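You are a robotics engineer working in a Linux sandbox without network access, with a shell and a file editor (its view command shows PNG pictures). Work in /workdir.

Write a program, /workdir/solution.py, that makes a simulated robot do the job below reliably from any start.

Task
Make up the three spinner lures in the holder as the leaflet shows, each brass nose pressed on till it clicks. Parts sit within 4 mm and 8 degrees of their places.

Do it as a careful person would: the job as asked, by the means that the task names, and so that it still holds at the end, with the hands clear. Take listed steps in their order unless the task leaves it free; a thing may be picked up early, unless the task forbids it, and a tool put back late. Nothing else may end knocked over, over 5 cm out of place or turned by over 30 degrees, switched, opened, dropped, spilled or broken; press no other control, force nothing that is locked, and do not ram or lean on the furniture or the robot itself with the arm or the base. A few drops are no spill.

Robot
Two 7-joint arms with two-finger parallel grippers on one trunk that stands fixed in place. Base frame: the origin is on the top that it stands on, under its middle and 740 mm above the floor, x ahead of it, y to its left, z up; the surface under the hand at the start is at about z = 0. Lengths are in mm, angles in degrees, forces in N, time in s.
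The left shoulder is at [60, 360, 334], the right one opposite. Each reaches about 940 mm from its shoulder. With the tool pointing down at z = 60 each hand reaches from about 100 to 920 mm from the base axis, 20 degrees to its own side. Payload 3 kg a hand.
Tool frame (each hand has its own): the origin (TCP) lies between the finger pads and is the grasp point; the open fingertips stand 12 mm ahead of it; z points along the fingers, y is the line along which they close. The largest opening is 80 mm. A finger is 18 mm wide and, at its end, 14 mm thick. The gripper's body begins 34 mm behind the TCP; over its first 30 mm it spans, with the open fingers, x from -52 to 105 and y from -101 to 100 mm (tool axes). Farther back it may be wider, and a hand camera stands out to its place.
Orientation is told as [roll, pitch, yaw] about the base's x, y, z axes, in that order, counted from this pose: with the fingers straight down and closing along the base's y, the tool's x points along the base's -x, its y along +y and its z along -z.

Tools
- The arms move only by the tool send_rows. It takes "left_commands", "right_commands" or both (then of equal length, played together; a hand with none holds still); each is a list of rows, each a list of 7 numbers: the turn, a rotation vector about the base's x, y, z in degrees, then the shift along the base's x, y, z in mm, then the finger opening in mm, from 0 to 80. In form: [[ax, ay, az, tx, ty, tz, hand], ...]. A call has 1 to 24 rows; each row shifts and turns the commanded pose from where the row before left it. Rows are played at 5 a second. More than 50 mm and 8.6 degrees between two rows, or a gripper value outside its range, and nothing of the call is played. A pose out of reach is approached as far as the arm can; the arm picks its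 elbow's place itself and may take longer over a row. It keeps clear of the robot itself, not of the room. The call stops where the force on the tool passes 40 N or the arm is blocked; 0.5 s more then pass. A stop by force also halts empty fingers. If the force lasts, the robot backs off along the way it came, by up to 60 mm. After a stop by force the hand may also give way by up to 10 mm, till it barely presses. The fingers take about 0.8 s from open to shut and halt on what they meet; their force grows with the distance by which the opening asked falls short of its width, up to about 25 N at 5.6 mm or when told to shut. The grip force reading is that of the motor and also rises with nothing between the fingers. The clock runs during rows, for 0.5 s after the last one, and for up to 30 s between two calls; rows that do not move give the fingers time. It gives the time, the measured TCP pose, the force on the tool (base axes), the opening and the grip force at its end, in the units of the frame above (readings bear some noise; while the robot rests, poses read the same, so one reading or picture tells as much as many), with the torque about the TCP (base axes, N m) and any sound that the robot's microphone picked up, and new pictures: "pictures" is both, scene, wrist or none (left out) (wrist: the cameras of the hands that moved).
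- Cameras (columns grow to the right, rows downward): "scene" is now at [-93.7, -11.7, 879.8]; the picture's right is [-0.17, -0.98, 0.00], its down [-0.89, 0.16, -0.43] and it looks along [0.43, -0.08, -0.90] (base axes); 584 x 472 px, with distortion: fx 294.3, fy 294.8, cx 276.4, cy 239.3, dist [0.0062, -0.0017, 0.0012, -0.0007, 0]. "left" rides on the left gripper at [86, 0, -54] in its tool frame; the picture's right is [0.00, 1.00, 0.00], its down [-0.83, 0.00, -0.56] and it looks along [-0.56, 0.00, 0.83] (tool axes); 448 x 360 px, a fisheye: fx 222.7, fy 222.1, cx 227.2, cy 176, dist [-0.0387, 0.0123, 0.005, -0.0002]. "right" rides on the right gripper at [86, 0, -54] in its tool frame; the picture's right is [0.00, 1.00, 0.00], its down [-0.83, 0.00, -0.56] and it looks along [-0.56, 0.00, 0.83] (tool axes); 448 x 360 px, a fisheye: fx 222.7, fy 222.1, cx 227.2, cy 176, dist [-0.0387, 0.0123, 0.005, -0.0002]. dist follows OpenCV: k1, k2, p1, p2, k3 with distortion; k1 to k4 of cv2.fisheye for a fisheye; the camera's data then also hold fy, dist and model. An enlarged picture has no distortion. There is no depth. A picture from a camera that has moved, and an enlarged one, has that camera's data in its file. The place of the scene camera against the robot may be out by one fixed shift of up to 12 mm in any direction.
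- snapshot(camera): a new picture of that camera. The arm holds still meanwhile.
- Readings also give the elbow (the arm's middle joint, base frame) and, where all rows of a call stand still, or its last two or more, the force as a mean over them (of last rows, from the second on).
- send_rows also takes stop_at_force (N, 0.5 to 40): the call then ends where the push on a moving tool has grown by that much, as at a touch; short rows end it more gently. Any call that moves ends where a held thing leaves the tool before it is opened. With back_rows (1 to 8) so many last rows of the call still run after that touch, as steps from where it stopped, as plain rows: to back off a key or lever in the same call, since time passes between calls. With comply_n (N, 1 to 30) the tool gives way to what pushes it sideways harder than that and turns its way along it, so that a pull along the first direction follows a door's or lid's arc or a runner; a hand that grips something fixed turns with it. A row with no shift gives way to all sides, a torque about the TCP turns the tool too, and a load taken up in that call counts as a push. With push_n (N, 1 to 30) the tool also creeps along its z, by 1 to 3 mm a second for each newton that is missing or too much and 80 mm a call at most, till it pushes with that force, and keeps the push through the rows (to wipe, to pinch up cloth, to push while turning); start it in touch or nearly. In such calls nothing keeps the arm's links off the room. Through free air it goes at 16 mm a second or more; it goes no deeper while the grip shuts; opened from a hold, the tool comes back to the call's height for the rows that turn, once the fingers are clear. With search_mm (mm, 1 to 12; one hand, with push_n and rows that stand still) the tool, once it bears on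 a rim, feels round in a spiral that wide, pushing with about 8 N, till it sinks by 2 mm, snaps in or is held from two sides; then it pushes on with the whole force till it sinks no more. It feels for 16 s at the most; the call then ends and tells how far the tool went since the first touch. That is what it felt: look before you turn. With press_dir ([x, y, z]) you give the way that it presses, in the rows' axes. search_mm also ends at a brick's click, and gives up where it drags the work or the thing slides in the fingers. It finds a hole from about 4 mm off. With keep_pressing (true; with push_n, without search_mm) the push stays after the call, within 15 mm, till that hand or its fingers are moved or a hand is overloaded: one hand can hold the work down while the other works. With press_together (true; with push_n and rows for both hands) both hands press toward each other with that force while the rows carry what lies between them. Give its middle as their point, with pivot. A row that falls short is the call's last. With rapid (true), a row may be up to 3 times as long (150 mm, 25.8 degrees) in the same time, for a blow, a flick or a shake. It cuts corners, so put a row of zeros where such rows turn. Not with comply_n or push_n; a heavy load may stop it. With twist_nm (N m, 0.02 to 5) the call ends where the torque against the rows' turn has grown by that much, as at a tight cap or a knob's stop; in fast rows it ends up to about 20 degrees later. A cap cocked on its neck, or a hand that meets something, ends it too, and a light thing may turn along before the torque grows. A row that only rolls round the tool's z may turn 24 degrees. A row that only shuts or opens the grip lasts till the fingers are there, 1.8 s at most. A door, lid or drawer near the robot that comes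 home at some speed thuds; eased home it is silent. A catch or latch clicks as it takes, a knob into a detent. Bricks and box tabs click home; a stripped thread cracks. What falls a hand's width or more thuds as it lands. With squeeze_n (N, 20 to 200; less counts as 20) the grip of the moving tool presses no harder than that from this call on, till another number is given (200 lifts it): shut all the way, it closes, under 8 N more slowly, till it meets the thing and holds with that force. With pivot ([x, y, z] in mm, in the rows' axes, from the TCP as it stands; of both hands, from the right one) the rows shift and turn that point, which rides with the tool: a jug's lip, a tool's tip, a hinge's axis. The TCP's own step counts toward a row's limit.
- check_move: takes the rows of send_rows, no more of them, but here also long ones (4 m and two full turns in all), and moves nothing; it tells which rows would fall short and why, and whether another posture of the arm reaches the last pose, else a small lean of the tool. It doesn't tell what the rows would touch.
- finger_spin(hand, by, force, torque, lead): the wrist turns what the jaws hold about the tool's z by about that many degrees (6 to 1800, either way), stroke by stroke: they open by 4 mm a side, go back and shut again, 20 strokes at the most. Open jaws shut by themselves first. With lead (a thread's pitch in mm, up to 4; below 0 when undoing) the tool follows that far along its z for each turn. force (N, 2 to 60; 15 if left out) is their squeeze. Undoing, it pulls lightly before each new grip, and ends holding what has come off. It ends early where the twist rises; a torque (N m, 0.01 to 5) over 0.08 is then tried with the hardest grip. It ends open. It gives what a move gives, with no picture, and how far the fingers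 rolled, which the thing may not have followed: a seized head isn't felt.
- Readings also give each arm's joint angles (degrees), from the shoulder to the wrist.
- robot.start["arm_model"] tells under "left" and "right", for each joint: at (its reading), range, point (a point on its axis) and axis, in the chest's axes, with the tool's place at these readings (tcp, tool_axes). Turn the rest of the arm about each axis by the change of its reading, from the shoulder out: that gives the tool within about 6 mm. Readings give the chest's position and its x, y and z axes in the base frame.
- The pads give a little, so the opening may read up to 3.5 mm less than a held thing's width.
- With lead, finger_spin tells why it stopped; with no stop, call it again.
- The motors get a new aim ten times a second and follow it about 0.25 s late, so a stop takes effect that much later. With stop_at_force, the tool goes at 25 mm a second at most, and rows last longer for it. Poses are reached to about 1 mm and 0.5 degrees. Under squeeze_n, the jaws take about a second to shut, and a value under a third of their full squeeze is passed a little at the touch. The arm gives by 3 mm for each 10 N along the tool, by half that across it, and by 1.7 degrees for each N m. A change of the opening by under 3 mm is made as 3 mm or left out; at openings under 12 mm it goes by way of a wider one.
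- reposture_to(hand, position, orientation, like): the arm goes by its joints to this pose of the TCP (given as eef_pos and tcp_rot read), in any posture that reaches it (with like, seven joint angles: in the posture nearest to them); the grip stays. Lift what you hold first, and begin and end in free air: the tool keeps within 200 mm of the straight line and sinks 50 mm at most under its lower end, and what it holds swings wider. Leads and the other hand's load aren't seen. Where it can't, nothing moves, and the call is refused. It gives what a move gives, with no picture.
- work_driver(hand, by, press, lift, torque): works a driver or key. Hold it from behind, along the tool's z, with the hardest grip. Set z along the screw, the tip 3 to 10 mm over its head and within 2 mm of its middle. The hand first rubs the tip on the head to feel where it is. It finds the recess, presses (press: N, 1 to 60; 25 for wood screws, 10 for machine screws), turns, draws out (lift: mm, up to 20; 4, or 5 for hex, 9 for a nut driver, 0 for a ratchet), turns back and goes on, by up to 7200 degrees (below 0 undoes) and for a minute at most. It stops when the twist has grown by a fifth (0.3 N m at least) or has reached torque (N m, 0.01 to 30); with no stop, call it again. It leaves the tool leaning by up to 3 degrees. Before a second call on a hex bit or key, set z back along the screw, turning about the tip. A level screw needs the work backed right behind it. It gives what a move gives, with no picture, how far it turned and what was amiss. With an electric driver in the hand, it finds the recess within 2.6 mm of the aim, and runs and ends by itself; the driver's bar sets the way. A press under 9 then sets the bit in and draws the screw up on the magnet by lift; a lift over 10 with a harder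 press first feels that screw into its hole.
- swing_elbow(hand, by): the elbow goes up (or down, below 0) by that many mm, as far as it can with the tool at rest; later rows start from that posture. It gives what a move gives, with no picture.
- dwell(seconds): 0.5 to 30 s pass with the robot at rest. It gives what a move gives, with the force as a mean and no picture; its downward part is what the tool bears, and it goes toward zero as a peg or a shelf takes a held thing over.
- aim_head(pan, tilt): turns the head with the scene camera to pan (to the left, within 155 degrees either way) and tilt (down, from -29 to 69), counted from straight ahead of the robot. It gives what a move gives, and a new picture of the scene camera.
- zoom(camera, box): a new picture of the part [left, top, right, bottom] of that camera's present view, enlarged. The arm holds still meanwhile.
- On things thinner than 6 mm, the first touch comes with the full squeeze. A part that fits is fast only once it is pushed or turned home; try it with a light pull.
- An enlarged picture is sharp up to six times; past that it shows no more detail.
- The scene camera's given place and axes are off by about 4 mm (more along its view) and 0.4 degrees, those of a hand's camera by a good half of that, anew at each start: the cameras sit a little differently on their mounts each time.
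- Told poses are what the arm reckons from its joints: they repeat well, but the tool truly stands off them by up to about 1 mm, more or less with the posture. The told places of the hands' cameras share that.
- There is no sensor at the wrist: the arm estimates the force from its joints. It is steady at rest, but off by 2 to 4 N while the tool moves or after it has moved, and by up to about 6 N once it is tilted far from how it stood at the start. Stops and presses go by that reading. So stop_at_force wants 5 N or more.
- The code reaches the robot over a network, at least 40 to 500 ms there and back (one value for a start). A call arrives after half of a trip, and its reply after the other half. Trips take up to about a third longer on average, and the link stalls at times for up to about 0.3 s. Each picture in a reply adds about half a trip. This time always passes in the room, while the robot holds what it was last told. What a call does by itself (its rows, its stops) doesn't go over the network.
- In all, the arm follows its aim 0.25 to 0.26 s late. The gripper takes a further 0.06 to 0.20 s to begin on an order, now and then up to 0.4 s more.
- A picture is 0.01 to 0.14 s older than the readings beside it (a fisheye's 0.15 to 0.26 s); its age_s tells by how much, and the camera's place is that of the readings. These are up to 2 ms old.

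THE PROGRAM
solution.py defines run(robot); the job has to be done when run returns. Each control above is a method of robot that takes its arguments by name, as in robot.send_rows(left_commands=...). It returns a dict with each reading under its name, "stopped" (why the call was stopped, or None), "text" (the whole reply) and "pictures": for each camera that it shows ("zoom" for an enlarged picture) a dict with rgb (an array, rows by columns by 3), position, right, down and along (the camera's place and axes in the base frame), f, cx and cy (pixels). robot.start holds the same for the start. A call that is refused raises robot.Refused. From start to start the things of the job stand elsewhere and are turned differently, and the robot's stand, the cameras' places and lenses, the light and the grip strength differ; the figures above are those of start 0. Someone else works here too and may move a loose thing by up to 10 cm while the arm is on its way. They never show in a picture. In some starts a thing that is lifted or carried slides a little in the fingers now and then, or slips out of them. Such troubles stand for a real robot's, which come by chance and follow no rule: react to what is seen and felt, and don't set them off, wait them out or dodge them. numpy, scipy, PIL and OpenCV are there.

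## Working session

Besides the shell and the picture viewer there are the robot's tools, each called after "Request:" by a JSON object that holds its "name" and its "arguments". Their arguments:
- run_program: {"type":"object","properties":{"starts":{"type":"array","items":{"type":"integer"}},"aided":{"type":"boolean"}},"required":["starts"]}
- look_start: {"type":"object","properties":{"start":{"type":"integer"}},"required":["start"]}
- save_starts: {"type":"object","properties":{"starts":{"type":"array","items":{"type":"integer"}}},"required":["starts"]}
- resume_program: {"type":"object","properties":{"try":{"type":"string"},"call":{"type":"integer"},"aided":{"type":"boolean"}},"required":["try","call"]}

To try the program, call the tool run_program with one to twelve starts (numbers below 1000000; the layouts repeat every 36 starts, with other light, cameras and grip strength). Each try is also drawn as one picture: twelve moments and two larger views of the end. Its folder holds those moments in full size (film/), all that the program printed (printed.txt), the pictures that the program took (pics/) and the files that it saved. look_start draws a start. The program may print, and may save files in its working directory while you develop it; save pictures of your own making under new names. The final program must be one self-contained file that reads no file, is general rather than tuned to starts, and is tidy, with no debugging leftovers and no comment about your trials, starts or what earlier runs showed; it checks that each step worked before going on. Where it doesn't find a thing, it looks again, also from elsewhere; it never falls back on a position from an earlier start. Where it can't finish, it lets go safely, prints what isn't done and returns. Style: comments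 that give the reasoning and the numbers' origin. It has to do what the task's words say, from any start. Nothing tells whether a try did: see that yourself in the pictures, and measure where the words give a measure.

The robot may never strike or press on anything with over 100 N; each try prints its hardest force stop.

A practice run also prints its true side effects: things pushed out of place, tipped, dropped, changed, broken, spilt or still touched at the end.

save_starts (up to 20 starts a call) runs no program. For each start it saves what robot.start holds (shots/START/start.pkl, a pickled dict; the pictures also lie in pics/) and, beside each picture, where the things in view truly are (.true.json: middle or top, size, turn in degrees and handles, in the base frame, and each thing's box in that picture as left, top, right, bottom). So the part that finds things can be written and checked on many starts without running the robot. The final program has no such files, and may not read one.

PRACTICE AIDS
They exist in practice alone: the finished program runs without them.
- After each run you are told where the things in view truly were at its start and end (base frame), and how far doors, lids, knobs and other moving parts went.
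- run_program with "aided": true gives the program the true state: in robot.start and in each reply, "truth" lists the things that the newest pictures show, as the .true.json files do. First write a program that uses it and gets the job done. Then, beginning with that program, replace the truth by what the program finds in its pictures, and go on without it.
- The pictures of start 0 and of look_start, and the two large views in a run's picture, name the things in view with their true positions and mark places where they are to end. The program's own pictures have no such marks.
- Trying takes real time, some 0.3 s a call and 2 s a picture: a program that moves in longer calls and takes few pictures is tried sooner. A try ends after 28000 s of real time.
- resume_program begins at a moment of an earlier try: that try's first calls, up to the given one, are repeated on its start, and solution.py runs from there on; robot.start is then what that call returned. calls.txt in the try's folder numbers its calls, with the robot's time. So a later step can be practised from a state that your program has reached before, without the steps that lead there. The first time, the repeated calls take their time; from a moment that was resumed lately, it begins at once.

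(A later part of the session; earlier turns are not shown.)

```bash
cd /workdir; cat src/a_head.py src/b_geom.py src/c_room.py src/d_arm.py
```

```text
"""Make up the three spinner lures in the holder, as the leaflet shows.

The head camera maps the bench. The hand cameras, set right on the holder's holes, then measure
each part by fitting its outline in two views. Every grip is planned against the map, for whichever
arm reaches it better, and every step is checked by feel, sight or sound before the next begins.

Lengths are in mm, angles in degrees, forces in N; places are in the robot's base frame.
"""
import heapq
import itertools
from contextlib import suppress
from dataclasses import dataclass, field, replace
from functools import cached_property
from typing import NamedTuple

import cv2
import numpy as np
from scipy.optimize import least_squares, linear_sum_assignment
from scipy.spatial.transform import Rotation

UP = np.array([0.0, 0.0, 1.0])


class Setback(Exception):
    """A step did not work out. The caller looks again and tries anew."""


class Slipped(Setback):
    """A part has left the fingers."""


class Hopeless(Setback):
    """Trying once more is unlikely to help."""


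# ---------------------------------------------------------------------------------------------
# Geometry and pictures
# ---------------------------------------------------------------------------------------------

FINGERS_DOWN = np.diag([-1.0, 1.0, -1.0])  # the tool's axes at roll = pitch = yaw = 0


def unit(v):
    return v / np.maximum(np.linalg.norm(v, axis=-1, keepdims=True), 1e-9)


def heading(yaw):
    return np.array([np.cos(np.radians(yaw)), np.sin(np.radians(yaw)), 0.0])


def yaw_of(v):
    return np.degrees(np.arctan2(v[1], v[0]))


def level_distance(a, b):
    return np.hypot(a[0] - b[0], a[1] - b[1])


def at_height(place, z):
    return np.array([place[0], place[1], z], float)


def turn(rotation_vector):
    return cv2.Rodrigues(np.radians(np.array(rotation_vector, float)))[0]


def turn_between(old, new):
    """The rotation vector that takes the old axes to the new ones."""
    rotation = new @ np.swapaxes(old, -1, -2)
    skew = (rotation - np.swapaxes(rotation, -1, -2))[..., [2, 0, 1], [1, 2, 0]]
    angle = np.arctan2(np.linalg.norm(skew, axis=-1), np.einsum("...ii", rotation) - 1)
    return unit(skew) * np.degrees(angle)[..., None]


def tool_axes(yaw, tilt=0.0):
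    """Fingers closing level. A tilt above 0 leans the hand toward `yaw` and raises its camera."""
    return turn(yaw * UP) @ turn([0.0, tilt, 0.0]) @ FINGERS_DOWN


class Picture:
    """A picture with its camera's place (`eye`) and axes (columns: right, down, along)."""

    def __init__(self, data):
        self.rgb = np.ascontiguousarray(data["rgb"])
        self.eye = np.array(data["position"], float)
        self.axes = np.array([data["right"], data["down"], data["along"]], float).T
        self.focal = np.array([data["f"], data.get("fy", data["f"])], float)
        self.centre = np.array([data["cx"], data["cy"]], float)
        self.fisheye = data.get("model") == "fisheye"
        self.edge_maps = {}

    def corrected(self, error):
        """The same picture from a camera shifted by error[:3] and turned by error[3:] (own axes)."""
        other = object.__new__(Picture)
        other.__dict__.update(self.__dict__)
        other.eye = self.eye + self.axes @ error[:3]
        other.axes = self.axes @ turn(error[3:])
        return other

    def project(self, points):
        """Pixels of the points. All measuring is done in enlarged pictures, which have no
        distortion; whole ones only serve to aim these, so their few pixels of it are left out."""
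        local = (points - self.eye) @ self.axes
        if self.fisheye:
            off_axis = np.linalg.norm(local[..., :2], axis=-1, keepdims=True)
            return self.centre + self.focal * unit(local[..., :2]) * np.arctan2(off_axis, local[..., 2:])
        return self.centre + self.focal * local[..., :2] / np.maximum(local[..., 2:], 1e-6)

    def pixels_per_mm(self, place):
        return self.focal[0] / ((place - self.eye) @ self.axes[:, 2])

    def sample(self, points):
        """Colours at a 2-D array of points, and which of these lie in the picture."""
        pixels = self.project(points).astype(np.float32)
        size = np.array(self.rgb.shape[1::-1])
        inside = ((pixels >= 1) & (pixels <= size - 2)).all(axis=-1)
        return cv2.remap(self.rgb, pixels[..., 0], pixels[..., 1], cv2.INTER_LINEAR), inside

    def box_round(self, place, reach):
        """The box to enlarge so as to see all that lies within `reach` of the place."""
        corners = self.project(place + reach * np.vstack([self.axes.T[:2], -self.axes.T[:2]]))
        size = np.array(self.rgb.shape[1::-1], float) - 1
        # Past six times an enlargement shows no more detail.
        half = np.clip(np.ptp(corners, axis=0).max() / 2, size.max() / 14, size.min() / 2)
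        middle = np.clip(self.project(place), half, size - half)
        return [float(v) for v in (*(middle - half), *(middle + half))]


# ---------------------------------------------------------------------------------------------
# What the hands must keep clear of
# ---------------------------------------------------------------------------------------------

ROOMY = 15.0  # more clearance than this is no better
TIGHT = 1.5   # less than this counts as a collision


class Obstacle(NamedTuple):
    """An upright prism on a rectangle, grown all round by `rounding`."""
    x: float
    y: float
    cos: float
    sin: float
    half_length: float
    half_width: float
    top: float
    rounding: float
    bottom: float

    def grown(self, wider, taller):
        return self._replace(rounding=self.rounding + wider, top=self.top + taller)

    def holds(self, points, margin=0):
        return (beside(self, points) < margin) & (points[..., 2] > self.bottom) & (points[..., 2] < self.top)


def block(place, yaw, length, width, top, rounding=0, bottom=0):
    return Obstacle(*map(float, (*place[:2], *heading(yaw)[:2], length / 2, width / 2, top, rounding, bottom)))


def post(place, radius, top):
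    return block(place, 0, 0, 0, top, radius)


def beside(obstacle, points):
    """Level distance of the points from an obstacle's outline, below 0 inside it."""
    x, y, cos, sin, half_length, half_width, _, rounding, _ = obstacle
    dx, dy = points[..., 0] - x, points[..., 1] - y
    along, across = np.abs(dx * cos + dy * sin) - half_length, np.abs(dy * cos - dx * sin) - half_width
    outside = np.hypot(np.maximum(along, 0), np.maximum(across, 0))
    return outside + np.minimum(np.maximum(along, across), 0) - rounding


def clearance(obstacles, points, radii):
    """Least level gap between each set of balls (sets, balls, 3) and the obstacles.

    Heights are known far better than outlines, so whatever a ball passes over by more than the
    arm's 1.2 mm of error does not count. What it passes under does, so that a pose that is clear
    can always be reached and left straight up and down.
    """
    if len(points) == 0:
        return np.zeros(0)
    radii = np.broadcast_to(radii, points.shape[1])
    underside = points[..., 2] - radii - 1.2
    lowest = underside.min(axis=1)
    gaps = np.where(lowest < 0, -ROOMY, ROOMY)
    middles = points[:, ::7].mean(axis=1)
    spreads = (level_distance(points.T, middles.T[:, None]).T + radii).max(axis=1)
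    for obstacle in obstacles:
        near = np.flatnonzero((gaps >= 0) & (lowest < obstacle.top) & (beside(obstacle, middles) < spreads + gaps))
        if len(near):
            sets, balls = np.nonzero(underside[near] < obstacle.top)
            found = beside(obstacle, points[near[sets], balls]) - radii[balls]
            gaps[near] = np.minimum(gaps[near], np.minimum.reduceat(found, np.searchsorted(sets, range(len(near)))))
    return gaps


def covered_by(obstacles, place):
    """A test for points near the place that the obstacles hide from a camera."""
    near = [obstacle for obstacle in obstacles if beside(obstacle, place) < 130]

    def hidden(points, eye):
        rays = points[:, None] + np.arange(1.5, 110, 3)[:, None] * unit(eye - points)[:, None]
        blocked = np.zeros(len(points), bool)
        for obstacle in near:
            blocked |= obstacle.holds(rays).any(axis=1)
        return blocked

    return hidden


def box_skin(x, y, z, spacing, radius):
    """Balls (x, y, z, radius) on the faces of a box."""
    ticks = [np.linspace(low, high, int(np.ceil(abs(high - low) / spacing)) + 1) for low, high in (x, y, z)]
    grid = np.stack(np.meshgrid(*ticks), axis=-1).reshape(-1, 3)
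    on_face = ((grid == [x[0], y[0], z[0]]) | (grid == [x[1], y[1], z[1]])).any(axis=1)
    return np.c_[grid[on_face], np.full(on_face.sum(), radius)]


# The hand in the tool frame, from its data sheet and pictures of it. A finger is given from its
# pad's face outward: the tip, and the shank that flares toward the palm.
FINGER = np.vstack([box_skin((-9, 9), (0, 14), (-6, 12), 4.5, 0), box_skin((-10, 10), (4, 20), (-16, -7), 7, 1),
                    box_skin((-10, 10), (6, 27), (-34, -17), 9, 2)])
HAND = np.vstack([box_skin((-32, 32), (-101, 101), (-46, -34), 11, 4),      # palm
                  box_skin((-52, 32), (-101, 101), (-100, -46), 18, 4),     # its back, with the camera's clamp
                  box_skin((32, 96), (-45, 45), (-60, -47), 13, 4),         # camera
                  box_skin((32, 112), (-45, 45), (-100, -64), 18, 4),
                  [(0, 0, -z, 52) for z in range(130, 260, 30)]])           # flange and last joint


def hand_balls(places, axes, openings, load=()):
    """The balls of the hand and its `load` at each of several tool poses, and their radii."""
    balls = np.vstack([FINGER, FINGER * [1, -1, 1, 1], HAND, *load]).astype(np.float32)
    points = np.float32(places)[:, None] + balls[:, :3] @ np.swapaxes(np.float32(axes), 1, 2)
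    outward = (np.reshape(openings, (-1, 1)) / 2 * axes[:, :, 1])[:, None]
    points[:, :len(FINGER)] += outward
    points[:, len(FINGER):2 * len(FINGER)] -= outward
    return points, balls[:, 3]


# ---------------------------------------------------------------------------------------------
# The arms
# ---------------------------------------------------------------------------------------------

# The most that each joint turns in one call. Short stretches pin the robot's own path to the checked one.
STRIDE = np.array([35, 30, 40, 35, 70, 60, 110])


class Kinematics:
    """An arm's joints, from the robot's own model. All methods work on many postures at once."""

    def __init__(self, start, side):
        model = start["arm_model"][side]
        chest, origin = np.array(start["chest axes"]).T, np.array(start["chest position"])
        self.at, self.limits = np.array(model["at"]), np.array(model["range"])
        self.points = np.array(model["point"]) @ chest.T + origin
        self.axes = unit(np.array(model["axis"]) @ chest.T)
        self.tcp = chest @ model["tcp"] + origin
        self.tool = chest @ np.array(model["tool_axes"]).T
        self.crosses = [np.cross(np.eye(3), axis) for axis in self.axes]

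    def forward(self, postures):
        """Tool places and axes, and a point on each joint's axis with that axis."""
        rotation, shift = np.tile(np.eye(3), (len(postures), 1, 1)), np.zeros((len(postures), 3))
        points, axes = [], []
        for point, axis, cross, angle in zip(self.points, self.axes, self.crosses, np.radians(postures - self.at).T):
            points.append(rotation @ point + shift)
            axes.append(rotation @ axis)
            angle = angle[:, None, None]
            rotation = rotation @ (np.eye(3) + np.sin(angle) * cross + (1 - np.cos(angle)) * (cross @ cross))
            shift = points[-1] - rotation @ point
        return rotation @ self.tcp + shift, rotation @ self.tool, np.stack(points, 1), np.stack(axes, 1)

    def margins(self, postures):
        return np.minimum(postures - self.limits[:, 0], self.limits[:, 1] - postures)

    def refine(self, places, axes, postures):
        """Postures for the tool poses, from first guesses, and their strain (inf: out of reach).

        Damped least squares. The spare freedom keeps the joints off their limits and the elbow
        upright, for there the robot's own solver follows straight rows without swinging it.
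        """
        postures, lever, steps = np.array(postures, float), 300.0, 28
        for step in range(steps):
            place, tool, points, joint_axes = self.forward(postures)
            error = np.c_[places - place, lever * np.radians(turn_between(tool, axes))]
            miss = np.linalg.norm(error, axis=1)
            error *= (130 / np.maximum(miss, 130))[:, None]
            jacobian = np.concatenate([np.cross(joint_axes, place[:, None] - points), lever * joint_axes], axis=2)
            inverse = jacobian @ np.linalg.inv(np.swapaxes(jacobian, 1, 2) @ jacobian + 25 * np.eye(6))
            ease = 0.4 * np.sign(self.limits.mean(axis=1) - postures) * np.maximum(20 - self.margins(postures), 0)
            ease[:, 2:4] = postures[:, 2:4] * [-0.2, 0]
            ease *= step < steps - 5
            error -= np.radians(np.einsum("nj,njk->nk", ease, jacobian))
            postures += np.degrees(np.einsum("njk,nk->nj", inverse, error)) + ease
            postures = np.clip(postures, *self.limits.T)
        margins = self.margins(postures)
        strain = np.maximum(20 - margins, 0).sum(axis=1) + np.abs(postures) @ [0, 0, 0.3, 0, 0.04, 0, 0]
        # Straight rows need reach to spare. The elbow is stretched at 27 degrees, and 55 leave 20 mm;
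        # the wrist is stretched at 0.
        strain += np.maximum(75 - postures[:, 3], 0) + np.maximum(20 - postures[:, 5], 0)
        sound = (margins.min(axis=1) > 4) & (np.abs(postures[:, 2]) < 45) & (postures[:, 3] > 55) & (postures[:, 5] > 10)
        return postures, np.where((miss < 0.5) & sound, strain, np.inf)

    def solve(self, places, axes):
        """The least strained posture for each tool pose, and its strain."""
        places, axes, rolls = np.asarray(places), np.asarray(axes), (-160, -45, 70)
        guesses = np.repeat([[[0.0, 15, 0, 120, 0, 45, roll]] for roll in rolls], len(places), axis=1)
        guesses[..., 0] = self.axes[0, 2] * yaw_of((places - self.points[0]).T)
        postures, strain = self.refine(np.vstack([places] * len(rolls)), np.vstack([axes] * len(rolls)),
                                       guesses.reshape(-1, 7))
        best = strain.reshape(len(rolls), -1).argmin(axis=0) * len(places) + np.arange(len(places))
        return postures[best], strain[best]

    def link_balls(self, postures):
        """Balls for the wrist and the outer half of the forearm, and their radii."""
        _, _, points, axes = self.forward(postures)
        elbow, wrist, pitch_axis = points[:, 3], points[:, 5], axes[:, 5]
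        balls = [wrist + 35 * pitch_axis, wrist - 35 * pitch_axis, 0.75 * wrist + 0.25 * elbow, (wrist + elbow) / 2]
        return np.stack(balls, axis=1).astype(np.float32), np.full(len(balls), 70, np.float32)


@dataclass(eq=False)
class Pose:
    """A tool pose for an arm. `posture` holds the tool `rise` above it."""
    arm: "Arm"
    place: np.ndarray
    axes: np.ndarray
    rise: float
    posture: np.ndarray
    room: float  # the hand's clearance
    cost: float

    @property
    def price(self):
        """The cost, and more where a posture much like this one has gone wrong before."""
        return self.cost + sum(80 * np.exp(-np.sum((self.posture - bad) ** 2) / 25 ** 2) for bad in self.arm.shunned)

    def shun(self):
        self.arm.shunned.append(self.posture)


class Arm:
    """One arm with its hand and camera. It follows the commanded pose, as rows are relative to it."""

    def __init__(self, robot, side, home, hub):
        """`home` is the posture it is parked in, `hub` a place where the hand is free to turn."""
        self.robot, self.side, self.home, self.hub = robot, side, np.array(home, float), hub
        self.joints = Kinematics(robot.start, side)
        self.base, self.home_place = self.joints.points[0], self.joints.forward(self.home[None])[0][0]
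        self.heard, self.shunned, self.trail = [], [], []
        self.read(robot.start)
        self.aim, self.aim_axes, self.opening = self.place, self.axes, min(self.gap, 80.0)
        data = robot.start["pictures"].get(side) or robot.snapshot(camera=side)["pictures"][side]
        self.camera = Picture(data)
        self.mount = self.axes.T @ (self.camera.eye - self.place), self.axes.T @ self.camera.axes
        self.camera_error = np.zeros(6)

    def read(self, reply):
        side = self.side
        self.place = np.array(reply[f"{side}_eef_pos"], float)
        self.axes = Rotation.from_euler("xyz", reply[f"{side}_tcp_rot"], degrees=True).as_matrix() @ FINGERS_DOWN
        self.posture = np.array(reply[f"{side}_joint angles"], float)
        self.force = np.array(reply[f"{side}_contact_force"], float)
        self.gap = reply[f"{side}_finger_gap"]
        self.stopped = reply.get("stopped")
        if reply.get("heard"):
            self.heard.append(str(reply["heard"]))

    def halt(self):
        """After a stop the robot takes the measured pose for the commanded one."""
        self.aim, self.aim_axes = self.place, self.axes
        if "left the tool" in (self.stopped or ""):
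            raise Slipped("the part has slipped from the fingers")

    def rows(self, rows, **options):
        self.read(self.robot.send_rows(**{f"{self.side}_commands": np.asarray(rows, float).tolist()}, **options))

    def move(self, place, axes=None, step=30.0, touch=None, loaded=False):
        """Go straight to a pose and let the arm settle. False if a touch of `touch` N came first.

        A `loaded` arm is pressing on something, so it is not expected to arrive.
        """
        place, axes = np.array(place, float), self.aim_axes if axes is None else axes
        shift, rotation = place - self.aim, turn_between(self.aim_axes, axes)
        count = int(max(np.linalg.norm(shift) / step, np.linalg.norm(rotation) / 8)) + 1
        rows = [[*rotation / count, *shift / count, self.opening]] * count + [[0] * 6 + [self.opening]] * 2
        for first in range(0, len(rows), 24):
            self.rows(rows[first:first + 24], **({"stop_at_force": touch} if touch else {}))
            if self.stopped:
                self.halt()
                if touch and "force" in self.stopped:
                    return False
                raise Setback(f"the {self.side} arm {self.stopped}")
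        self.aim, self.aim_axes = place, axes
        astray = np.linalg.norm(self.place - place) > 3 or np.linalg.norm(turn_between(self.axes, axes)) > 2.5
        if astray and not loaded:
            self.halt()
            raise Setback(f"the {self.side} arm fell short")
        return True

    def trim(self, place):
        """Take up the half millimetre by which friction in the joints leaves the tool off its aim."""
        for _ in range(2):
            if level_distance(self.place, place) > 0.25 or abs(self.place[2] - place[2]) > 0.5:
                self.move(self.aim + place - self.place)

    def set_fingers(self, opening):
        self.opening = float(min(opening, 80))
        self.rows([[0] * 6 + [self.opening]] * 3)

    def rate(self, obstacles, places, axes, opening, rise=0.0, shifts=((0, 0, 0),)):
        """A Pose for each of the tool poses, to be come down on from `rise` above it.

        The cost grows with strain and tightness. It is inf where the arm cannot go, or the hand is
        not clear at each of the `shifts`, which are given in its own axes.
        """
        places, axes = np.reshape(places, (-1, 3)), np.reshape(axes, (-1, 3, 3))
        opening, rise = np.broadcast_to(opening, len(places)), np.broadcast_to(rise, len(places))
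        postures, cost = np.zeros((len(places), 7)), np.full(len(places), np.inf)
        room = np.full(len(places), ROOMY)
        for shift in shifts:
            free = room >= TIGHT
            balls = hand_balls((places + axes @ shift)[free], axes[free], opening[free])
            room[free] = np.minimum(room[free], clearance(obstacles, *balls))
        free = room >= TIGHT
        if free.any():
            low, strain = self.joints.solve(places[free], axes[free])
            postures[free], strain_above = self.joints.refine((places + np.outer(rise, UP))[free], axes[free], low)
            links, radii = self.joints.link_balls(low)
            least = np.minimum(room[free], clearance(obstacles, links, radii))
            # The robot may refuse to bring its wrist within some 230 of the other arm's shoulder.
            crowding = np.maximum(235 - level_distance(links.T, self.base * [1, -1, 1]).min(axis=0), 0)
            strain = np.maximum(strain, strain_above) + 1.5 * crowding
            cost[free] = np.where(least >= TIGHT, strain + 100 / np.maximum(least, TIGHT), np.inf)
        return [Pose(self, *values) for values in zip(places, axes, rise, postures, room, cost)]

    def stopovers(self, ends):
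        """Postures to go by between two: above each end, on to the hub, drawn up high, and the way it came."""
        places, axes, _, _ = self.joints.forward(ends)
        raised = [places + lift * UP for lift in (50, 130, 230)]
        targets = raised + [raised[1] + share * (self.hub - raised[1]) for share in (0.2, 0.5, 1)]
        postures, strain = self.joints.refine(np.vstack(targets), *(np.concatenate([v] * len(targets)) for v in (axes, ends)))
        drawn_up = [np.array([end[0], -15, 0, 115, 0, 80, end[6]]) for end in ends]
        return [*postures[np.isfinite(strain)], *drawn_up, *self.trail]

    def route(self, obstacles, goal, load, barred):
        """The shortest clear way to a posture by the stopovers (A*), as a list of postures."""
        def balls(postures):
            hand = hand_balls(*self.joints.forward(postures)[:2], self.gap, load)
            return [np.concatenate(pair, axis=axis) for pair, axis in zip(zip(hand, self.joints.link_balls(postures)), (1, 0))]

        def length(a, b):
            return np.linalg.norm((b - a) / STRIDE)

        # Keep 8 mm over and beside everything, or what the ends of the way leave of that.
        ends, things = np.array([self.posture, goal]), []
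        at_ends = balls(ends)
        for thing in [*obstacles, post(self.base, 2000, 0)]:
            room = clearance([thing.grown(0, 8)], *at_ends).min()
            things.append(thing.grown(7, 8) if room >= 8 else thing.grown(min(clearance([thing], *at_ends).min(), 8) - 1, 0))

        def clear(a, b):
            return (not any(length(a, c) + length(b, d) < 0.3 for c, d in barred)
                    and clearance(things, *balls(np.linspace(a, b, int(np.abs(b - a).max() / 2) + 4))).min() >= 0)

        stops, queue, reached = [*ends, *self.stopovers(ends)], [(0, 0, [0])], set()
        while queue:
            _, gone, path = heapq.heappop(queue)
            if path[-1] in reached or len(path) > 1 and not clear(stops[path[-2]], stops[path[-1]]):
                continue
            if path[-1] == 1:
                return [stops[index] for index in path]
            reached.add(path[-1])
            for index, stop in enumerate(stops):
                further = gone + length(stops[path[-1]], stop) + 0.5
                heapq.heappush(queue, (further + length(stop, goal), further, path + [index]))
        raise Setback(f"no clear way for the {self.side} arm")

    def travel(self, obstacles, goal, load=()):
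        """Go by the joints to the posture `goal`, over or round the obstacles.

        `load` holds balls (x, y, z, radius) in the tool frame that stand for a carried thing.
        """
        barred = []  # stretches that the robot has refused, as it keeps clear of itself
        for _ in range(3):
            route = self.route(obstacles, goal, load, barred)
            try:
                for a, b in zip(route, route[1:]):
                    for posture in np.linspace(a, b, int(np.ceil((np.abs(b - a) / STRIDE).max())) + 1)[1:]:
                        self.reposture(posture)
                return
            except self.robot.Refused:
                barred += [(a, b), (self.posture, b)]
        raise Setback(f"the {self.side} arm refuses the way")

    def reposture(self, posture):
        (place,), (axes,), _, _ = self.joints.forward(posture[None])
        angles = Rotation.from_matrix(axes @ FINGERS_DOWN).as_euler("xyz", degrees=True)
        self.read(self.robot.reposture_to(hand=self.side, position=place.tolist(), orientation=angles.tolist(),
                                          like=posture.tolist()))
        if self.stopped or np.linalg.norm(self.place - place) > 3:
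            self.halt()
            raise Setback(f"the {self.side} arm {self.stopped or 'fell short'}")
        self.aim, self.aim_axes, self.trail = place, axes, [*self.trail[-5:], posture]

    def look(self, place, reach):
        """An enlarged picture of what lies within `reach` of the place.

        The camera's place is reckoned from the tool's, so that eye and hand share their error. The
        place told with a picture wanders against the tool by up to 3 mm from posture to posture.
        """
        self.camera.eye, self.camera.axes = self.place + self.axes @ self.mount[0], self.axes @ self.mount[1]
        reply = self.robot.zoom(camera=self.side, box=self.camera.corrected(self.camera_error).box_round(place, reach))
        picture = Picture(reply["pictures"]["zoom"])
        picture.eye, picture.axes = self.camera.eye, self.camera.axes
        return picture.corrected(self.camera_error)

    def look_twice(self, place, reach, spread, aside=0):
        """Two such pictures, from `spread` to either side of the present pose, or of one `aside` from the camera."""
        middle, pictures = self.aim + aside * np.cross(self.aim_axes[:, 1], UP), []
        for side in (-spread, spread):
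            self.move(middle + side * self.aim_axes[:, 1])
            pictures.append(self.look(place, reach))
        return pictures
```

```bash
cd /workdir; cat src/e_fit.py src/f_things.py src/g_bench.py
```

```text
# ---------------------------------------------------------------------------------------------
# Measuring things by their outlines
# ---------------------------------------------------------------------------------------------

def circle(radius, height, middle=(0, 0), sides=36):
    angles = np.linspace(0, 2 * np.pi, sides + 1)
    return np.c_[middle[0] + radius * np.cos(angles), middle[1] + radius * np.sin(angles), np.full(sides + 1, height)]


def lathed(*profile):
    """Points on a solid of revolution, from pairs of height and radius."""
    return np.vstack([circle(radius, height) for height, radius in profile])


def cuboid(length, width, height):
    return np.array(list(itertools.product((-length / 2, length / 2), (-width / 2, width / 2), (0, height))), float)


@dataclass(eq=False)
class Shape:
    """A thing's form in its own frame: z along its bore, from the middle of its underside."""
    name: str
    solids: list                              # point sets; the outline of each one's hull shows
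    rims: list = field(default_factory=list)  # (closed line, normal of the face it lies on)
    spacing: float = 0.7                      # of the points taken along the outline

    def __post_init__(self):
        self.points = np.vstack(self.solids or [line for line, _ in self.rims])
        core = self.solids[0] if self.solids else self.points
        self.middle = (core.min(axis=0) + core.max(axis=0)) / 2

    def edges(self, place, axes, picture, hidden=None):
        """Points on the edges that the camera sees of the thing, and the edges' directions."""
        lines, hulls = [], []
        for solid in self.solids:
            points = place + solid @ axes.T
            pixels = picture.project(points).astype(np.float32)
            corners = cv2.convexHull(pixels, returnPoints=False)[:, 0]
            lines.append(points[np.r_[corners, corners[0]]])
            hulls.append((pixels[corners], np.linalg.norm(points.mean(axis=0) - picture.eye)))
        for line, normal in self.rims:
            points = place + line @ axes.T
            if (axes @ normal) @ unit(picture.eye - points[0]) > 0.12:
                lines.append(points)
        points, tangents = [], []
        for index, line in enumerate(lines):
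            steps = np.diff(line, axis=0)
            sight = unit(line[0] - picture.eye)
            length = np.r_[0, np.cumsum(np.linalg.norm(np.cross(steps, sight), axis=1) + 1e-9)]
            marks = np.arange(self.spacing / 2, length[-1], self.spacing)
            step = np.searchsorted(length, marks) - 1
            dots = line[step] + steps[step] * ((marks - length[step]) / np.diff(length)[step])[:, None]
            shown = np.ones(len(dots), bool)
            if index < len(hulls):
                pixels = picture.project(dots)
                for hull, distance in hulls:
                    if distance < hulls[index][1]:
                        # A nearer solid covers what falls inside its outline.
                        sides, offsets = np.roll(hull, -1, axis=0) - hull, pixels[:, None] - hull
                        shown &= (sides[:, 0] * offsets[..., 1] - sides[:, 1] * offsets[..., 0] < 0).any(axis=1)
            points.append(dots[shown])
            tangents.append(unit(steps[step[shown]]))
        points, tangents = np.vstack(points), np.vstack(tangents)
        pixels = picture.project(points)
        shown = ((pixels > 0) & (pixels < picture.rgb.shape[1::-1])).all(axis=1)
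        if hidden:
            shown &= ~hidden(points, picture.eye)
        return points[shown], tangents[shown]


@dataclass(eq=False)
class Fit:
    """A shape at a pose, with the share of its edges that the pictures bear out."""
    shape: Shape
    place: np.ndarray
    axes: np.ndarray
    share: float = 0.0
    length: float = 0.0  # of the edges that ought to show
    mismatch: dict = None  # by colour: how far the thing looks from it

    @property
    def colour(self):
        return min(self.mismatch, key=self.mismatch.get)

    @property
    def evidence(self):
        # Clutter alone bears out about a third of any outline.
        return (self.share - 0.35) * self.length

    @property
    def middle(self):
        return self.place + self.axes @ self.shape.middle

    @property
    def points(self):
        return self.place + self.shape.points @ self.axes.T

    @property
    def tilt(self):
        return np.degrees(np.arccos(np.clip(self.axes[2, 2], -1, 1)))

    def turned(self, rotation_vector):
        """The same thing turned about its middle."""
        axes = turn(rotation_vector) @ self.axes
        return replace(self, place=self.middle - axes @ self.shape.middle, axes=axes)

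    def seen_from(self, place, axes):
        """The same thing told in the frame of a tool at that pose."""
        return replace(self, place=(self.place - place) @ axes, axes=axes.T @ self.axes)

    def carried(self, place, axes):
        """The reverse of seen_from."""
        return replace(self, place=place + axes @ self.place, axes=axes @ self.axes)


def edge_map(picture, blur):
    """Thinned edges as (cos, sin) of twice their direction, blurred; 1 on a clear edge."""
    maps = picture.edge_maps
    if "thin" not in maps:
        # On a log scale a black bead stands out as well as a white one.
        smooth = cv2.GaussianBlur(np.log(picture.rgb.astype(np.float32) + 20), (0, 0), 1.3)
        dx, dy = (cv2.Sobel(smooth, cv2.CV_32F, *order, scale=0.45) for order in ((1, 0), (0, 1)))
        doubled = np.dstack([(dx * dx - dy * dy).sum(axis=2), 2 * (dx * dy).sum(axis=2)])
        power = np.linalg.norm(doubled, axis=2)
        angle = np.arctan2(doubled[..., 1], doubled[..., 0]) / 2
        rows, columns = np.indices(power.shape, np.float32)
        crest = np.ones(power.shape, bool)
        for way in (1, -1):
            crest &= power >= cv2.remap(power, columns + way * np.cos(angle), rows + way * np.sin(angle), cv2.INTER_LINEAR)
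        # Steps of more than some 6 % count in full, the grain of the picture hardly at all.
        maps["thin"] = doubled * (crest / (power + 0.06 ** 2))[..., None]
    blur = round(max(blur, 0.8), 1)
    if blur not in maps:
        wide = cv2.GaussianBlur(maps["thin"], (0, 0), blur) * np.float32(blur * np.sqrt(2 * np.pi))
        maps[blur] = wide / np.maximum(np.linalg.norm(wide, axis=2, keepdims=True), 1)
    return maps[blur]


def edge_directions(picture, points, tangents):
    """What edge_map would hold at the points if the edges were there."""
    u, v = unit(picture.project(points + 0.1 * tangents) - picture.project(points)).T
    return np.stack([v * v - u * u, -2 * u * v], axis=-1)


def edges_across(picture, points, tangents, offsets):
    """Directions across the edges, and how well the picture shows each edge at the offsets."""
    across = unit(np.cross(points - picture.eye, tangents))
    pixels = picture.project(points[:, None] + offsets[:, None] * across[:, None]).astype(np.float32)
    found = cv2.remap(edge_map(picture, 1.0), pixels[..., 0], pixels[..., 1], cv2.INTER_LINEAR)
    match = np.einsum("nok,nk->no", found, edge_directions(picture, points, tangents))
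    # Only edges within some 25 degrees of the right direction count.
    return across, np.maximum(3 * match - 2 * np.linalg.norm(found, axis=2), 0)


def refine(start, pictures, shifts, turns, frame=np.eye(3), reach=1.2, hidden=None):
    """Slide a fit onto the edges in the pictures.

    `shifts` and `turns` tell how far it may be expected to lie off `start`, along and about the
    axes of `frame`; `reach` how far off an edge may be. `hidden` picks out points that are covered.
    """
    shape, middle, axes = start.shape, start.middle, start.axes
    # Unknowns: shift, turn, and a shift for each picture, as the arm's poses disagree a little.
    slack = [0.2 if len(pictures) > 1 else 0] * 3 * len(pictures)
    stiffness = 1 / np.maximum(np.r_[shifts, np.radians(turns), slack], 1e-4) ** 2
    change = np.zeros(len(stiffness))
    for scale in np.r_[np.geomspace(reach, 0.15, 11), 0.15, 0.15]:
        normal, pull, shown = np.diag(stiffness), -stiffness * change, []
        for index, picture in enumerate(pictures):
            own = slice(6 + 3 * index, 9 + 3 * index)
            points, tangents = shape.edges(middle + change[own] - axes @ shape.middle, axes, picture, hidden)
            if len(points) == 0:
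                continue
            pixel = 1 / picture.pixels_per_mm(middle)
            width = max(scale, 0.8 * pixel)
            offsets = np.arange(-int(2.5 * width / pixel + 1), int(2.5 * width / pixel + 1) + 1) * pixel
            across, found = edges_across(picture, points, tangents, offsets)
            found = found * np.exp(-0.5 * (offsets / width) ** 2)
            total = found.sum(axis=1)
            # Neighbouring points share their errors, hence the wide 3 * width.
            weight = total / (total + 0.7) / (3 * width) ** 2
            jacobian = np.zeros((len(points), len(change)))
            jacobian[:, :6], jacobian[:, own] = np.c_[across @ frame, np.cross(points - middle, across) @ frame], across
            normal += jacobian.T @ (jacobian * weight[:, None])
            pull += jacobian.T @ (weight * (found @ offsets) / (total + 1e-6))
            shown.append(found.max(axis=1))
        step = np.linalg.solve(normal, pull) * (1.5 if scale > 0.16 else 1)
        change += step
        middle, axes = middle + frame @ step[:3], turn(np.degrees(frame @ step[3:6])) @ axes
    shown = np.concatenate(shown or [[0.0]])
    return replace(start, place=middle - axes @ shape.middle, axes=axes,
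                   share=float(np.minimum(shown / 0.6, 1).mean()), length=len(shown) * shape.spacing)


def scan(guesses, pictures, shifts, blur=0.8, hidden=None):
    """Each guess moved by that one of the shifts at which its edges match best, best first."""
    results, views = [], []
    centre = guesses[0].middle
    for picture in pictures:
        per_mm = picture.pixels_per_mm(centre)
        shrink = min(1.0, 1.6 / (blur * per_mm))
        small = cv2.resize(edge_map(picture, blur * per_mm), None, fx=shrink, fy=shrink, interpolation=cv2.INTER_AREA)
        moves = np.round((picture.project(centre + shifts) - picture.project(centre)) * shrink).astype(int)
        views.append((picture, shrink, small, moves))
    for guess in guesses:
        scores, count = np.zeros(len(shifts)), 0
        for picture, shrink, small, moves in views:
            points, tangents = guess.shape.edges(guess.place, guess.axes, picture, hidden)
            if len(points) == 0:
                continue
            pixels = np.round((picture.project(points) + 0.5) * shrink - 0.5).astype(int)
            corner = pixels.min(axis=0)
            template = np.zeros((*(np.ptp(pixels, axis=0) + 1)[::-1], 2), np.float32)
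            np.add.at(template, tuple((pixels - corner).T[::-1]), edge_directions(picture, points, tangents))
            left, top = corner + moves.min(axis=0)
            size = np.ptp(moves, axis=0) + template.shape[1::-1]
            window = cv2.warpAffine(small, np.float32([[1, 0, -left], [0, 1, -top]]), tuple(map(int, size)), flags=cv2.INTER_NEAREST)
            scores += cv2.matchTemplate(window, template, cv2.TM_CCORR)[tuple((moves - moves.min(axis=0)).T[::-1])]
            count += len(points)
        best = scores.argmax()
        results.append(replace(guess, place=guess.place + shifts[best],
                               share=scores[best] / max(count, 1), length=count * guess.shape.spacing))
    return sorted(results, key=lambda fit: -fit.evidence)


def lattice(reach, step, heights=(0,)):
    """Shifts that cover a disc at each of the heights."""
    ticks = np.arange(-int(reach / step), int(reach / step) + 1) * step
    grid = np.stack(np.meshgrid(ticks, ticks, heights), axis=-1).reshape(-1, 3).astype(float)
    return grid[np.hypot(grid[:, 0], grid[:, 1]) <= reach]


# ---------------------------------------------------------------------------------------------
# The things of the job. Their sizes were measured in close-up pictures of the hand cameras.
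# ---------------------------------------------------------------------------------------------

def bore_rims(height):
    return [(circle(1.8, 0), -UP), (circle(1.8, height), UP)]


def bead(name, height, radii):
    half = list(zip(np.multiply([0, 0.07, 0.2, 0.5], height), radii))
    return Shape(name, [lathed(*half, *[(height - h, r) for h, r in half])], bore_rims(height))


def blade(way):
    outline, pitch = [(5, 2.6), (14, 4.8), (19.4, 4.0), (21.3, 1.9)], np.radians(36)
    return np.array([(way * along, way * side * half * np.cos(pitch) - way * skin * np.sin(pitch),
                      5 + side * half * np.sin(pitch) + skin * np.cos(pitch))
                     for along, half in outline for side in (-1, 1) for skin in (-0.4, 0.4)])


# A propeller's blades and a nose's eye lie along the x axis.
EYE = lathed((-0.4, 3.15), (0.4, 3.15))[:, [0, 2, 1]] + 23.7 * UP
BIG_BEAD = bead("big bead", 14, [5.45, 6.85, 7.5, 7.8])
SMALL_BEAD = bead("small bead", 11, [4.8, 5.5, 6.05, 6.4])
PROPELLER = Shape("propeller", [lathed((0, 5), (0.4, 5.4), (9.6, 5.4), (10, 5)), blade(1), blade(-1)], bore_rims(10))
NOSE = Shape("nose", [lathed((0, 6.35), (14.1, 6.35), (18.1, 5.2), (20.8, 2.1)), EYE], [(circle(2.35, 0), -UP)])
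BODY = Shape("body", [lathed((0, 6.4), (1, 6.9), (32, 6.9), (40, 5.2)), lathed((40, 1.05), (87.3, 1.05), (90, 0))])


def slab(name, length, width, height, rims=()):
    top = cuboid(length, width, height)[[1, 3, 7, 5, 1]]
    return Shape(name, [cuboid(length, width, height)], [(top, UP), *rims], spacing=2.0)


HOLDER_TOP, HOLE_PITCH, HOLE_RADIUS = 24.0, 60.0, 7.4
HOLE = Shape("hole", [], [(circle(HOLE_RADIUS, 0), UP)], spacing=1.0)
HOLES = Shape("holes", [], [(circle(HOLE_RADIUS, HOLDER_TOP, (k * HOLE_PITCH, 0)), UP) for k in (-1, 0, 1)], spacing=1.0)
HOLDER = slab("holder", 156, 48, HOLDER_TOP, HOLES.rims)
BOARD_TOP = 12.0
BOARD = slab("board", 184, 124, BOARD_TOP)
RACK = slab("rack", 160, 44, 18)
RACK_PITCH, RACK_FLOOR = 52.0, 4.0
LEVELS = np.array([0, RACK_FLOOR, BOARD_TOP, 18, HOLDER_TOP])  # of the tops that a part may rest on

# The leaflet, step by step: the part, the height at which its underside comes to sit, and its
# colour for the holes with the yellow, the green and the blue mark.
MARKS = ("yellow", "green", "blue")
LEAFLET = [(BODY, 6.0, MARKS),
           (BIG_BEAD, 46.0, ("red", "orange", "pink")),
           (PROPELLER, 60.0, ("gold", "silver", "gold")),
           (SMALL_BEAD, 70.0, ("black", "white", "yellow")),
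           (NOSE, 82.0, ("brass", "brass", "brass"))]
SEAT = {shape: seat for shape, seat, _ in LEAFLET}
PALETTE = {shape: colours for shape, _, colours in LEAFLET}
WIRE_TIP = SEAT[BODY] + 90

# Red, green and blue over the strongest of them, and that one over the surroundings'.
TINTS = {"red": (1, 0.33, 0.31, 1.3), "orange": (1, 0.53, 0.25, 1.3), "pink": (1, 0.61, 0.71, 1.3),
         "gold": (1, 0.75, 0.31, 1.3), "brass": (1, 0.75, 0.31, 1.3), "silver": (1, 0.98, 0.94, 1.3),
         "black": (1, 0.98, 0.97, 0.45), "white": (1, 0.97, 0.93, 1.3), "yellow": (1, 0.82, 0.25, 1.3),
         "green": (0.42, 1, 0.45, 1.3), "blue": (0.28, 0.48, 1, 1.3)}


# ---------------------------------------------------------------------------------------------
# The bench
# ---------------------------------------------------------------------------------------------

def best_rectangle(image, length, width, yaws):
    """Column, row and turn of the rectangle (in pixels) that stands out most from its border."""
    reach = int(np.hypot(length, width) / 2) + 8
    x, y = np.meshgrid(*[np.arange(-reach, reach + 1.0)] * 2)
    best = []
    for yaw in yaws:
        edge = beside(block((0, 0), yaw, length, width, 0), np.dstack([x, y]))
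        inner, border = edge < 0, (edge > 0) & (edge < 6)
        scores = cv2.filter2D(image, -1, (inner / inner.sum() - border / border.sum()).astype(np.float32))
        _, score, _, (column, row) = cv2.minMaxLoc(scores)
        best.append((score, column, row, yaw))
    return max(best)


def shadow(obstacle, eye, z):
    """Points that span what an obstacle hides from a camera, on the level z."""
    x, y, cos, sin, half_length, half_width, top, rounding, bottom = obstacle
    corners = cuboid(2 * half_length, 2 * half_width, top - bottom) @ [[cos, sin, 0], [-sin, cos, 0], [0, 0, 1]]
    corners = (corners[:, None] + circle(rounding + 2, bottom, (x, y), sides=12)).reshape(-1, 3)
    corners[:, 2] = np.minimum(corners[:, 2], 0.7 * eye[2])
    return eye + (corners - eye) * (eye[2] - z) / (eye[2] - corners[:, 2:])


class Bench:
    """Where the large things stand. `inward` points at the wall, `along` runs beside it."""

    def __init__(self, robot):
        self.robot = robot
        # The robot stands on the bench at 45 degrees to the wall, its head turned to the work.
        self.side = 1 if robot.start["head pan, tilt"][0] < 0 else -1
        self.inward, self.along = heading(45 * self.side), heading(-45 * self.side)
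        self.camera_error = np.zeros(6)
        self.tiles, self.boards, self.holder, self.rack, self.leaflet = [], [], None, None, None

    def spot(self, inward, along, z=0.0):
        return np.multiply.outer(inward, self.inward) + np.multiply.outer(along, self.along) + z * UP

    def photograph(self):
        """Cover the reach of both arms with enlarged pictures of the head camera."""
        whole = Picture(self.robot.aim_head(pan=-30 * self.side, tilt=62)["pictures"]["scene"])
        boxes = [whole.box_round(self.spot(inward, along), 175) for inward in (-20, 260) for along in (20, 280, 540, 800)]
        self.tiles = [Picture(self.robot.zoom(camera="scene", box=box)["pictures"]["zoom"]) for box in boxes]

    @property
    def pictures(self):
        return [tile.corrected(self.camera_error) for tile in self.tiles]

    def uncorrected(self, place):
        """Where something that is seen at the place would be seen without the camera's correction."""
        raw, picture = self.tiles[0], self.pictures[0]
        return raw.eye + raw.axes @ picture.axes.T @ (place - picture.eye)

    def top_view(self, pictures, pitch, z, obstacles=()):
        """The pictures joined into a view from above, with the grey of the bench as 1 in each colour.

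        Returns the view, where it is known, and the places of its pixels. What the obstacles hide
        is left out.
        """
        points = self.spot(*np.meshgrid(np.arange(-240, 500, pitch), np.arange(-130, 980, pitch), indexing="ij"), z)
        view, known = np.ones(points.shape, np.float32), np.zeros(points.shape[:2], bool)
        for picture in pictures:
            colours, inside = picture.sample(points)
            colours, inside = colours + np.float32(8), inside.astype(np.uint8)
            for obstacle in obstacles:
                hidden = (shadow(obstacle, picture.eye, z) - points[0, 0]) @ np.c_[self.along, self.inward] / pitch
                cv2.fillConvexPoly(inside, cv2.convexHull(np.round(hidden).astype(np.int32)), 0)
            shared, new = (inside > 0) & known, (inside > 0) & ~known
            if new.any():
                # Each picture has an exposure of its own.
                ratios = view[shared] / colours[shared] if shared.sum() > 100 else 1 / colours[new]
                view[new] = colours[new] * np.median(ratios, axis=0)
                known |= new
        if known.any():
            view[known] /= np.median(view[known], axis=0)
        return view, known, points

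    def map(self):
        """Find the leaflet, the holder, the two boards and the rack."""
        pitch = 2.0
        view, _, points = self.top_view(self.pictures, pitch, 6)
        inward = points @ self.inward
        light = cv2.blur(view.min(axis=2), (3, 3))
        wood = (view[..., 0] > 1.5 * view[..., 2]).astype(np.float32)

        count, labels, stats, _ = cv2.connectedComponentsWithStats(((light > 1.3) & (inward > 200)).astype(np.uint8))
        paper = labels == 1 + np.argmax(stats[1:, cv2.CC_STAT_AREA]) if count > 1 else labels < 0
        if paper.sum() * pitch ** 2 < 8000:
            raise Setback("the leaflet is not to be seen")
        # Its foot is the longest side of its outline that faces the robot.
        hull = cv2.approxPolyDP(cv2.convexHull(cv2.findNonZero(paper.astype(np.uint8))), 2, True)[:, 0]
        sides = [(a, b) for a, b in zip(hull, np.roll(hull, -1, axis=0)) if b[0] > a[0]]
        a, b = (points[row, column] for column, row in max(sides, key=lambda ends: ends[1][0] - ends[0][0]))
        self.leaflet = at_height((a + b) / 2, 0), unit(b - a)
        behind = (points - self.leaflet[0]) @ self.behind_leaflet > -6

        def find(shape, image, yaws):
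            length, width, _ = np.ptp(shape.points, axis=0)
            score, column, row, yaw = best_rectangle(image, length / pitch, width / pitch, yaws)
            if score < 0.15:
                raise Setback(f"the {shape.name} is not to be seen")
            direction = np.cos(np.radians(yaw)) * self.along + np.sin(np.radians(yaw)) * self.inward
            fit = self.measure(Fit(shape, at_height(points[row, column], 0), turn(yaw_of(direction) * UP)))
            image[beside(self.outline(fit), points) < 4] = image.min()
            return fit

        if self.holder is None:
            self.holder = find(HOLDER, np.where(behind | (inward < -40), 1, np.clip(light, 1, 1.6)), range(-6, 7, 3))
        wood[behind] = 0
        self.boards = [find(BOARD, wood, range(-90, 90, 3)) for _ in range(2)]
        self.rack = find(RACK, wood, range(-90, 90, 3))

    def measure(self, guess):
        """Fit a thing that stands flat on the bench in the head camera's pictures."""
        pictures = sorted(self.pictures, key=lambda p: np.abs(p.project(guess.middle) - np.array(p.rgb.shape[1::-1]) / 2).max())[:2]
        guesses = [replace(guess, axes=turn(yaw * UP) @ guess.axes) for yaw in (-3, -1.5, 0, 1.5, 3)]
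        return refine(scan(guesses, pictures, lattice(18, 1), blur=1.5)[0], pictures, (3, 3, 0), (0, 0, 2))

    @property
    def behind_leaflet(self):
        return self.side * np.cross(UP, self.leaflet[1])

    @staticmethod
    def outline(fit):
        return block(fit.place, yaw_of(fit.axes[:, 0]), *np.ptp(fit.shape.points, axis=0))

    def ground(self, place):
        return BOARD_TOP * any(beside(self.outline(board), place) < 0 for board in self.boards)

    def robot_parts(self):
        """The wall, the foot of the head's mast with the bar that overhangs it, and the arms' bases."""
        return [block(self.spot(1050, 0), yaw_of(self.inward), 1000, 4000, 2000),
                post((0, 0), 49.5, 80), block((-15, 0), 0, 160, 42, 105, 6, bottom=76), block((-160, 0), 0, 240, 140, 130),
                post((60, 360), 95, 420), post((60, -360), 95, 420)]

    def tall_things(self):
        """All that stands up from the bench, but for the boards."""
        if self.leaflet is None:
            # Not mapped yet: keep above the leaflet's height everywhere.
            return self.robot_parts() + [block(self.spot(250, 450), yaw_of(self.along), 1000, 700, 270)]
        things = self.robot_parts() + [self.outline(self.holder), self.outline(self.rack)]
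        yaw = yaw_of(self.holder.axes[:, 0])
        for x in (-30, 30):
            # The holder's four lugs, with their bolts.
            things.append(block(self.holder.place + x * self.holder.axes[:, 0], yaw, 24, 92, 4))
            things += [post(self.holder.place + self.holder.axes @ [x, y, 0], 5, 6.5) for y in (-35, 35)]
        # The leaflet is a tent 420 wide, 193 deep and 265 high.
        foot, direction = self.leaflet
        for z in np.arange(0, 265, 26.5):
            things.append(block(foot + 96 * self.behind_leaflet, yaw_of(direction), 430, 197 - z * 193 / 265, z + 26.5))
        return things

    def obstacles(self):
        # The mast itself hides none of the bench from the head, which sits behind it.
        things = self.tall_things() + [post((0, 0), 22, 1200)]
        for board in self.boards:
            things.append(self.outline(board))
            things += [post(board.place + board.axes @ [x, y, 0], 2, 18) for x in (-62, 0, 62) for y in (-36, 36)]
        return things

    def blobs(self, pictures, standing):
        """Places where something the size of a part stands out, with its strength, the plainest first.

        `standing` holds further obstacles that are to be left out of the pictures.
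        """
        pitch = 1.5
        view, known, points = self.top_view(pictures, pitch, 8, self.tall_things() + standing)
        tone = np.log(cv2.GaussianBlur(view, (0, 0), 0.5))
        # What is hidden is taken for bare bench, as bright as the bench near by.
        bare = (known & (np.abs(tone[..., 0] - tone[..., 2]) < 0.15)).astype(np.float32)
        near = cv2.blur(tone * bare[..., None], (61, 61)) / (cv2.blur(bare, (61, 61))[..., None] + 1e-3)
        tone = np.where(known[..., None], tone, near)
        # Channels: brightness, and two of hue, which no shadow changes.
        tone = cv2.transform(tone, np.array([[0.6, 0.6, 0.6], [1.4, 0, -1.4], [0.8, -1.6, 0.8]]))
        # A part differs from what lies round it in every direction; the edge of a board does not.
        yaws = [*range(0, 360, 20), *(yaw_of(board.axes[:, 0]) + k for board in self.boards for k in (0, 90, 180, 270))]
        contrast = np.full(known.shape, 0.6, np.float32)
        for yaw in yaws:
            differences = []
            for distance in (17, 30):
                column, row = distance / pitch * heading(yaw) @ np.c_[self.along, self.inward]
                step = tone - cv2.warpAffine(tone, np.float32([[1, 0, -column], [0, 1, -row]]), known.shape[::-1],
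                                             borderMode=cv2.BORDER_REPLICATE)
                # Shadows take away up to about a quarter of the light.
                step[..., 0] = np.maximum(np.maximum(step[..., 0], 0), -0.7 * step[..., 0] - 0.25)
                differences.append(np.sqrt(cv2.transform(step ** 2, np.ones((1, 3)))))
            contrast = np.minimum(contrast, np.maximum(*differences))
        strength = cv2.GaussianBlur(np.maximum(contrast - 0.07, 0) * known, (0, 0), 4.5 / pitch)
        peaks = (strength == cv2.dilate(strength, np.ones((11, 11)))) & (strength > 0.05)
        return sorted(zip(strength[peaks], points[peaks]), key=lambda peak: -peak[0])
```

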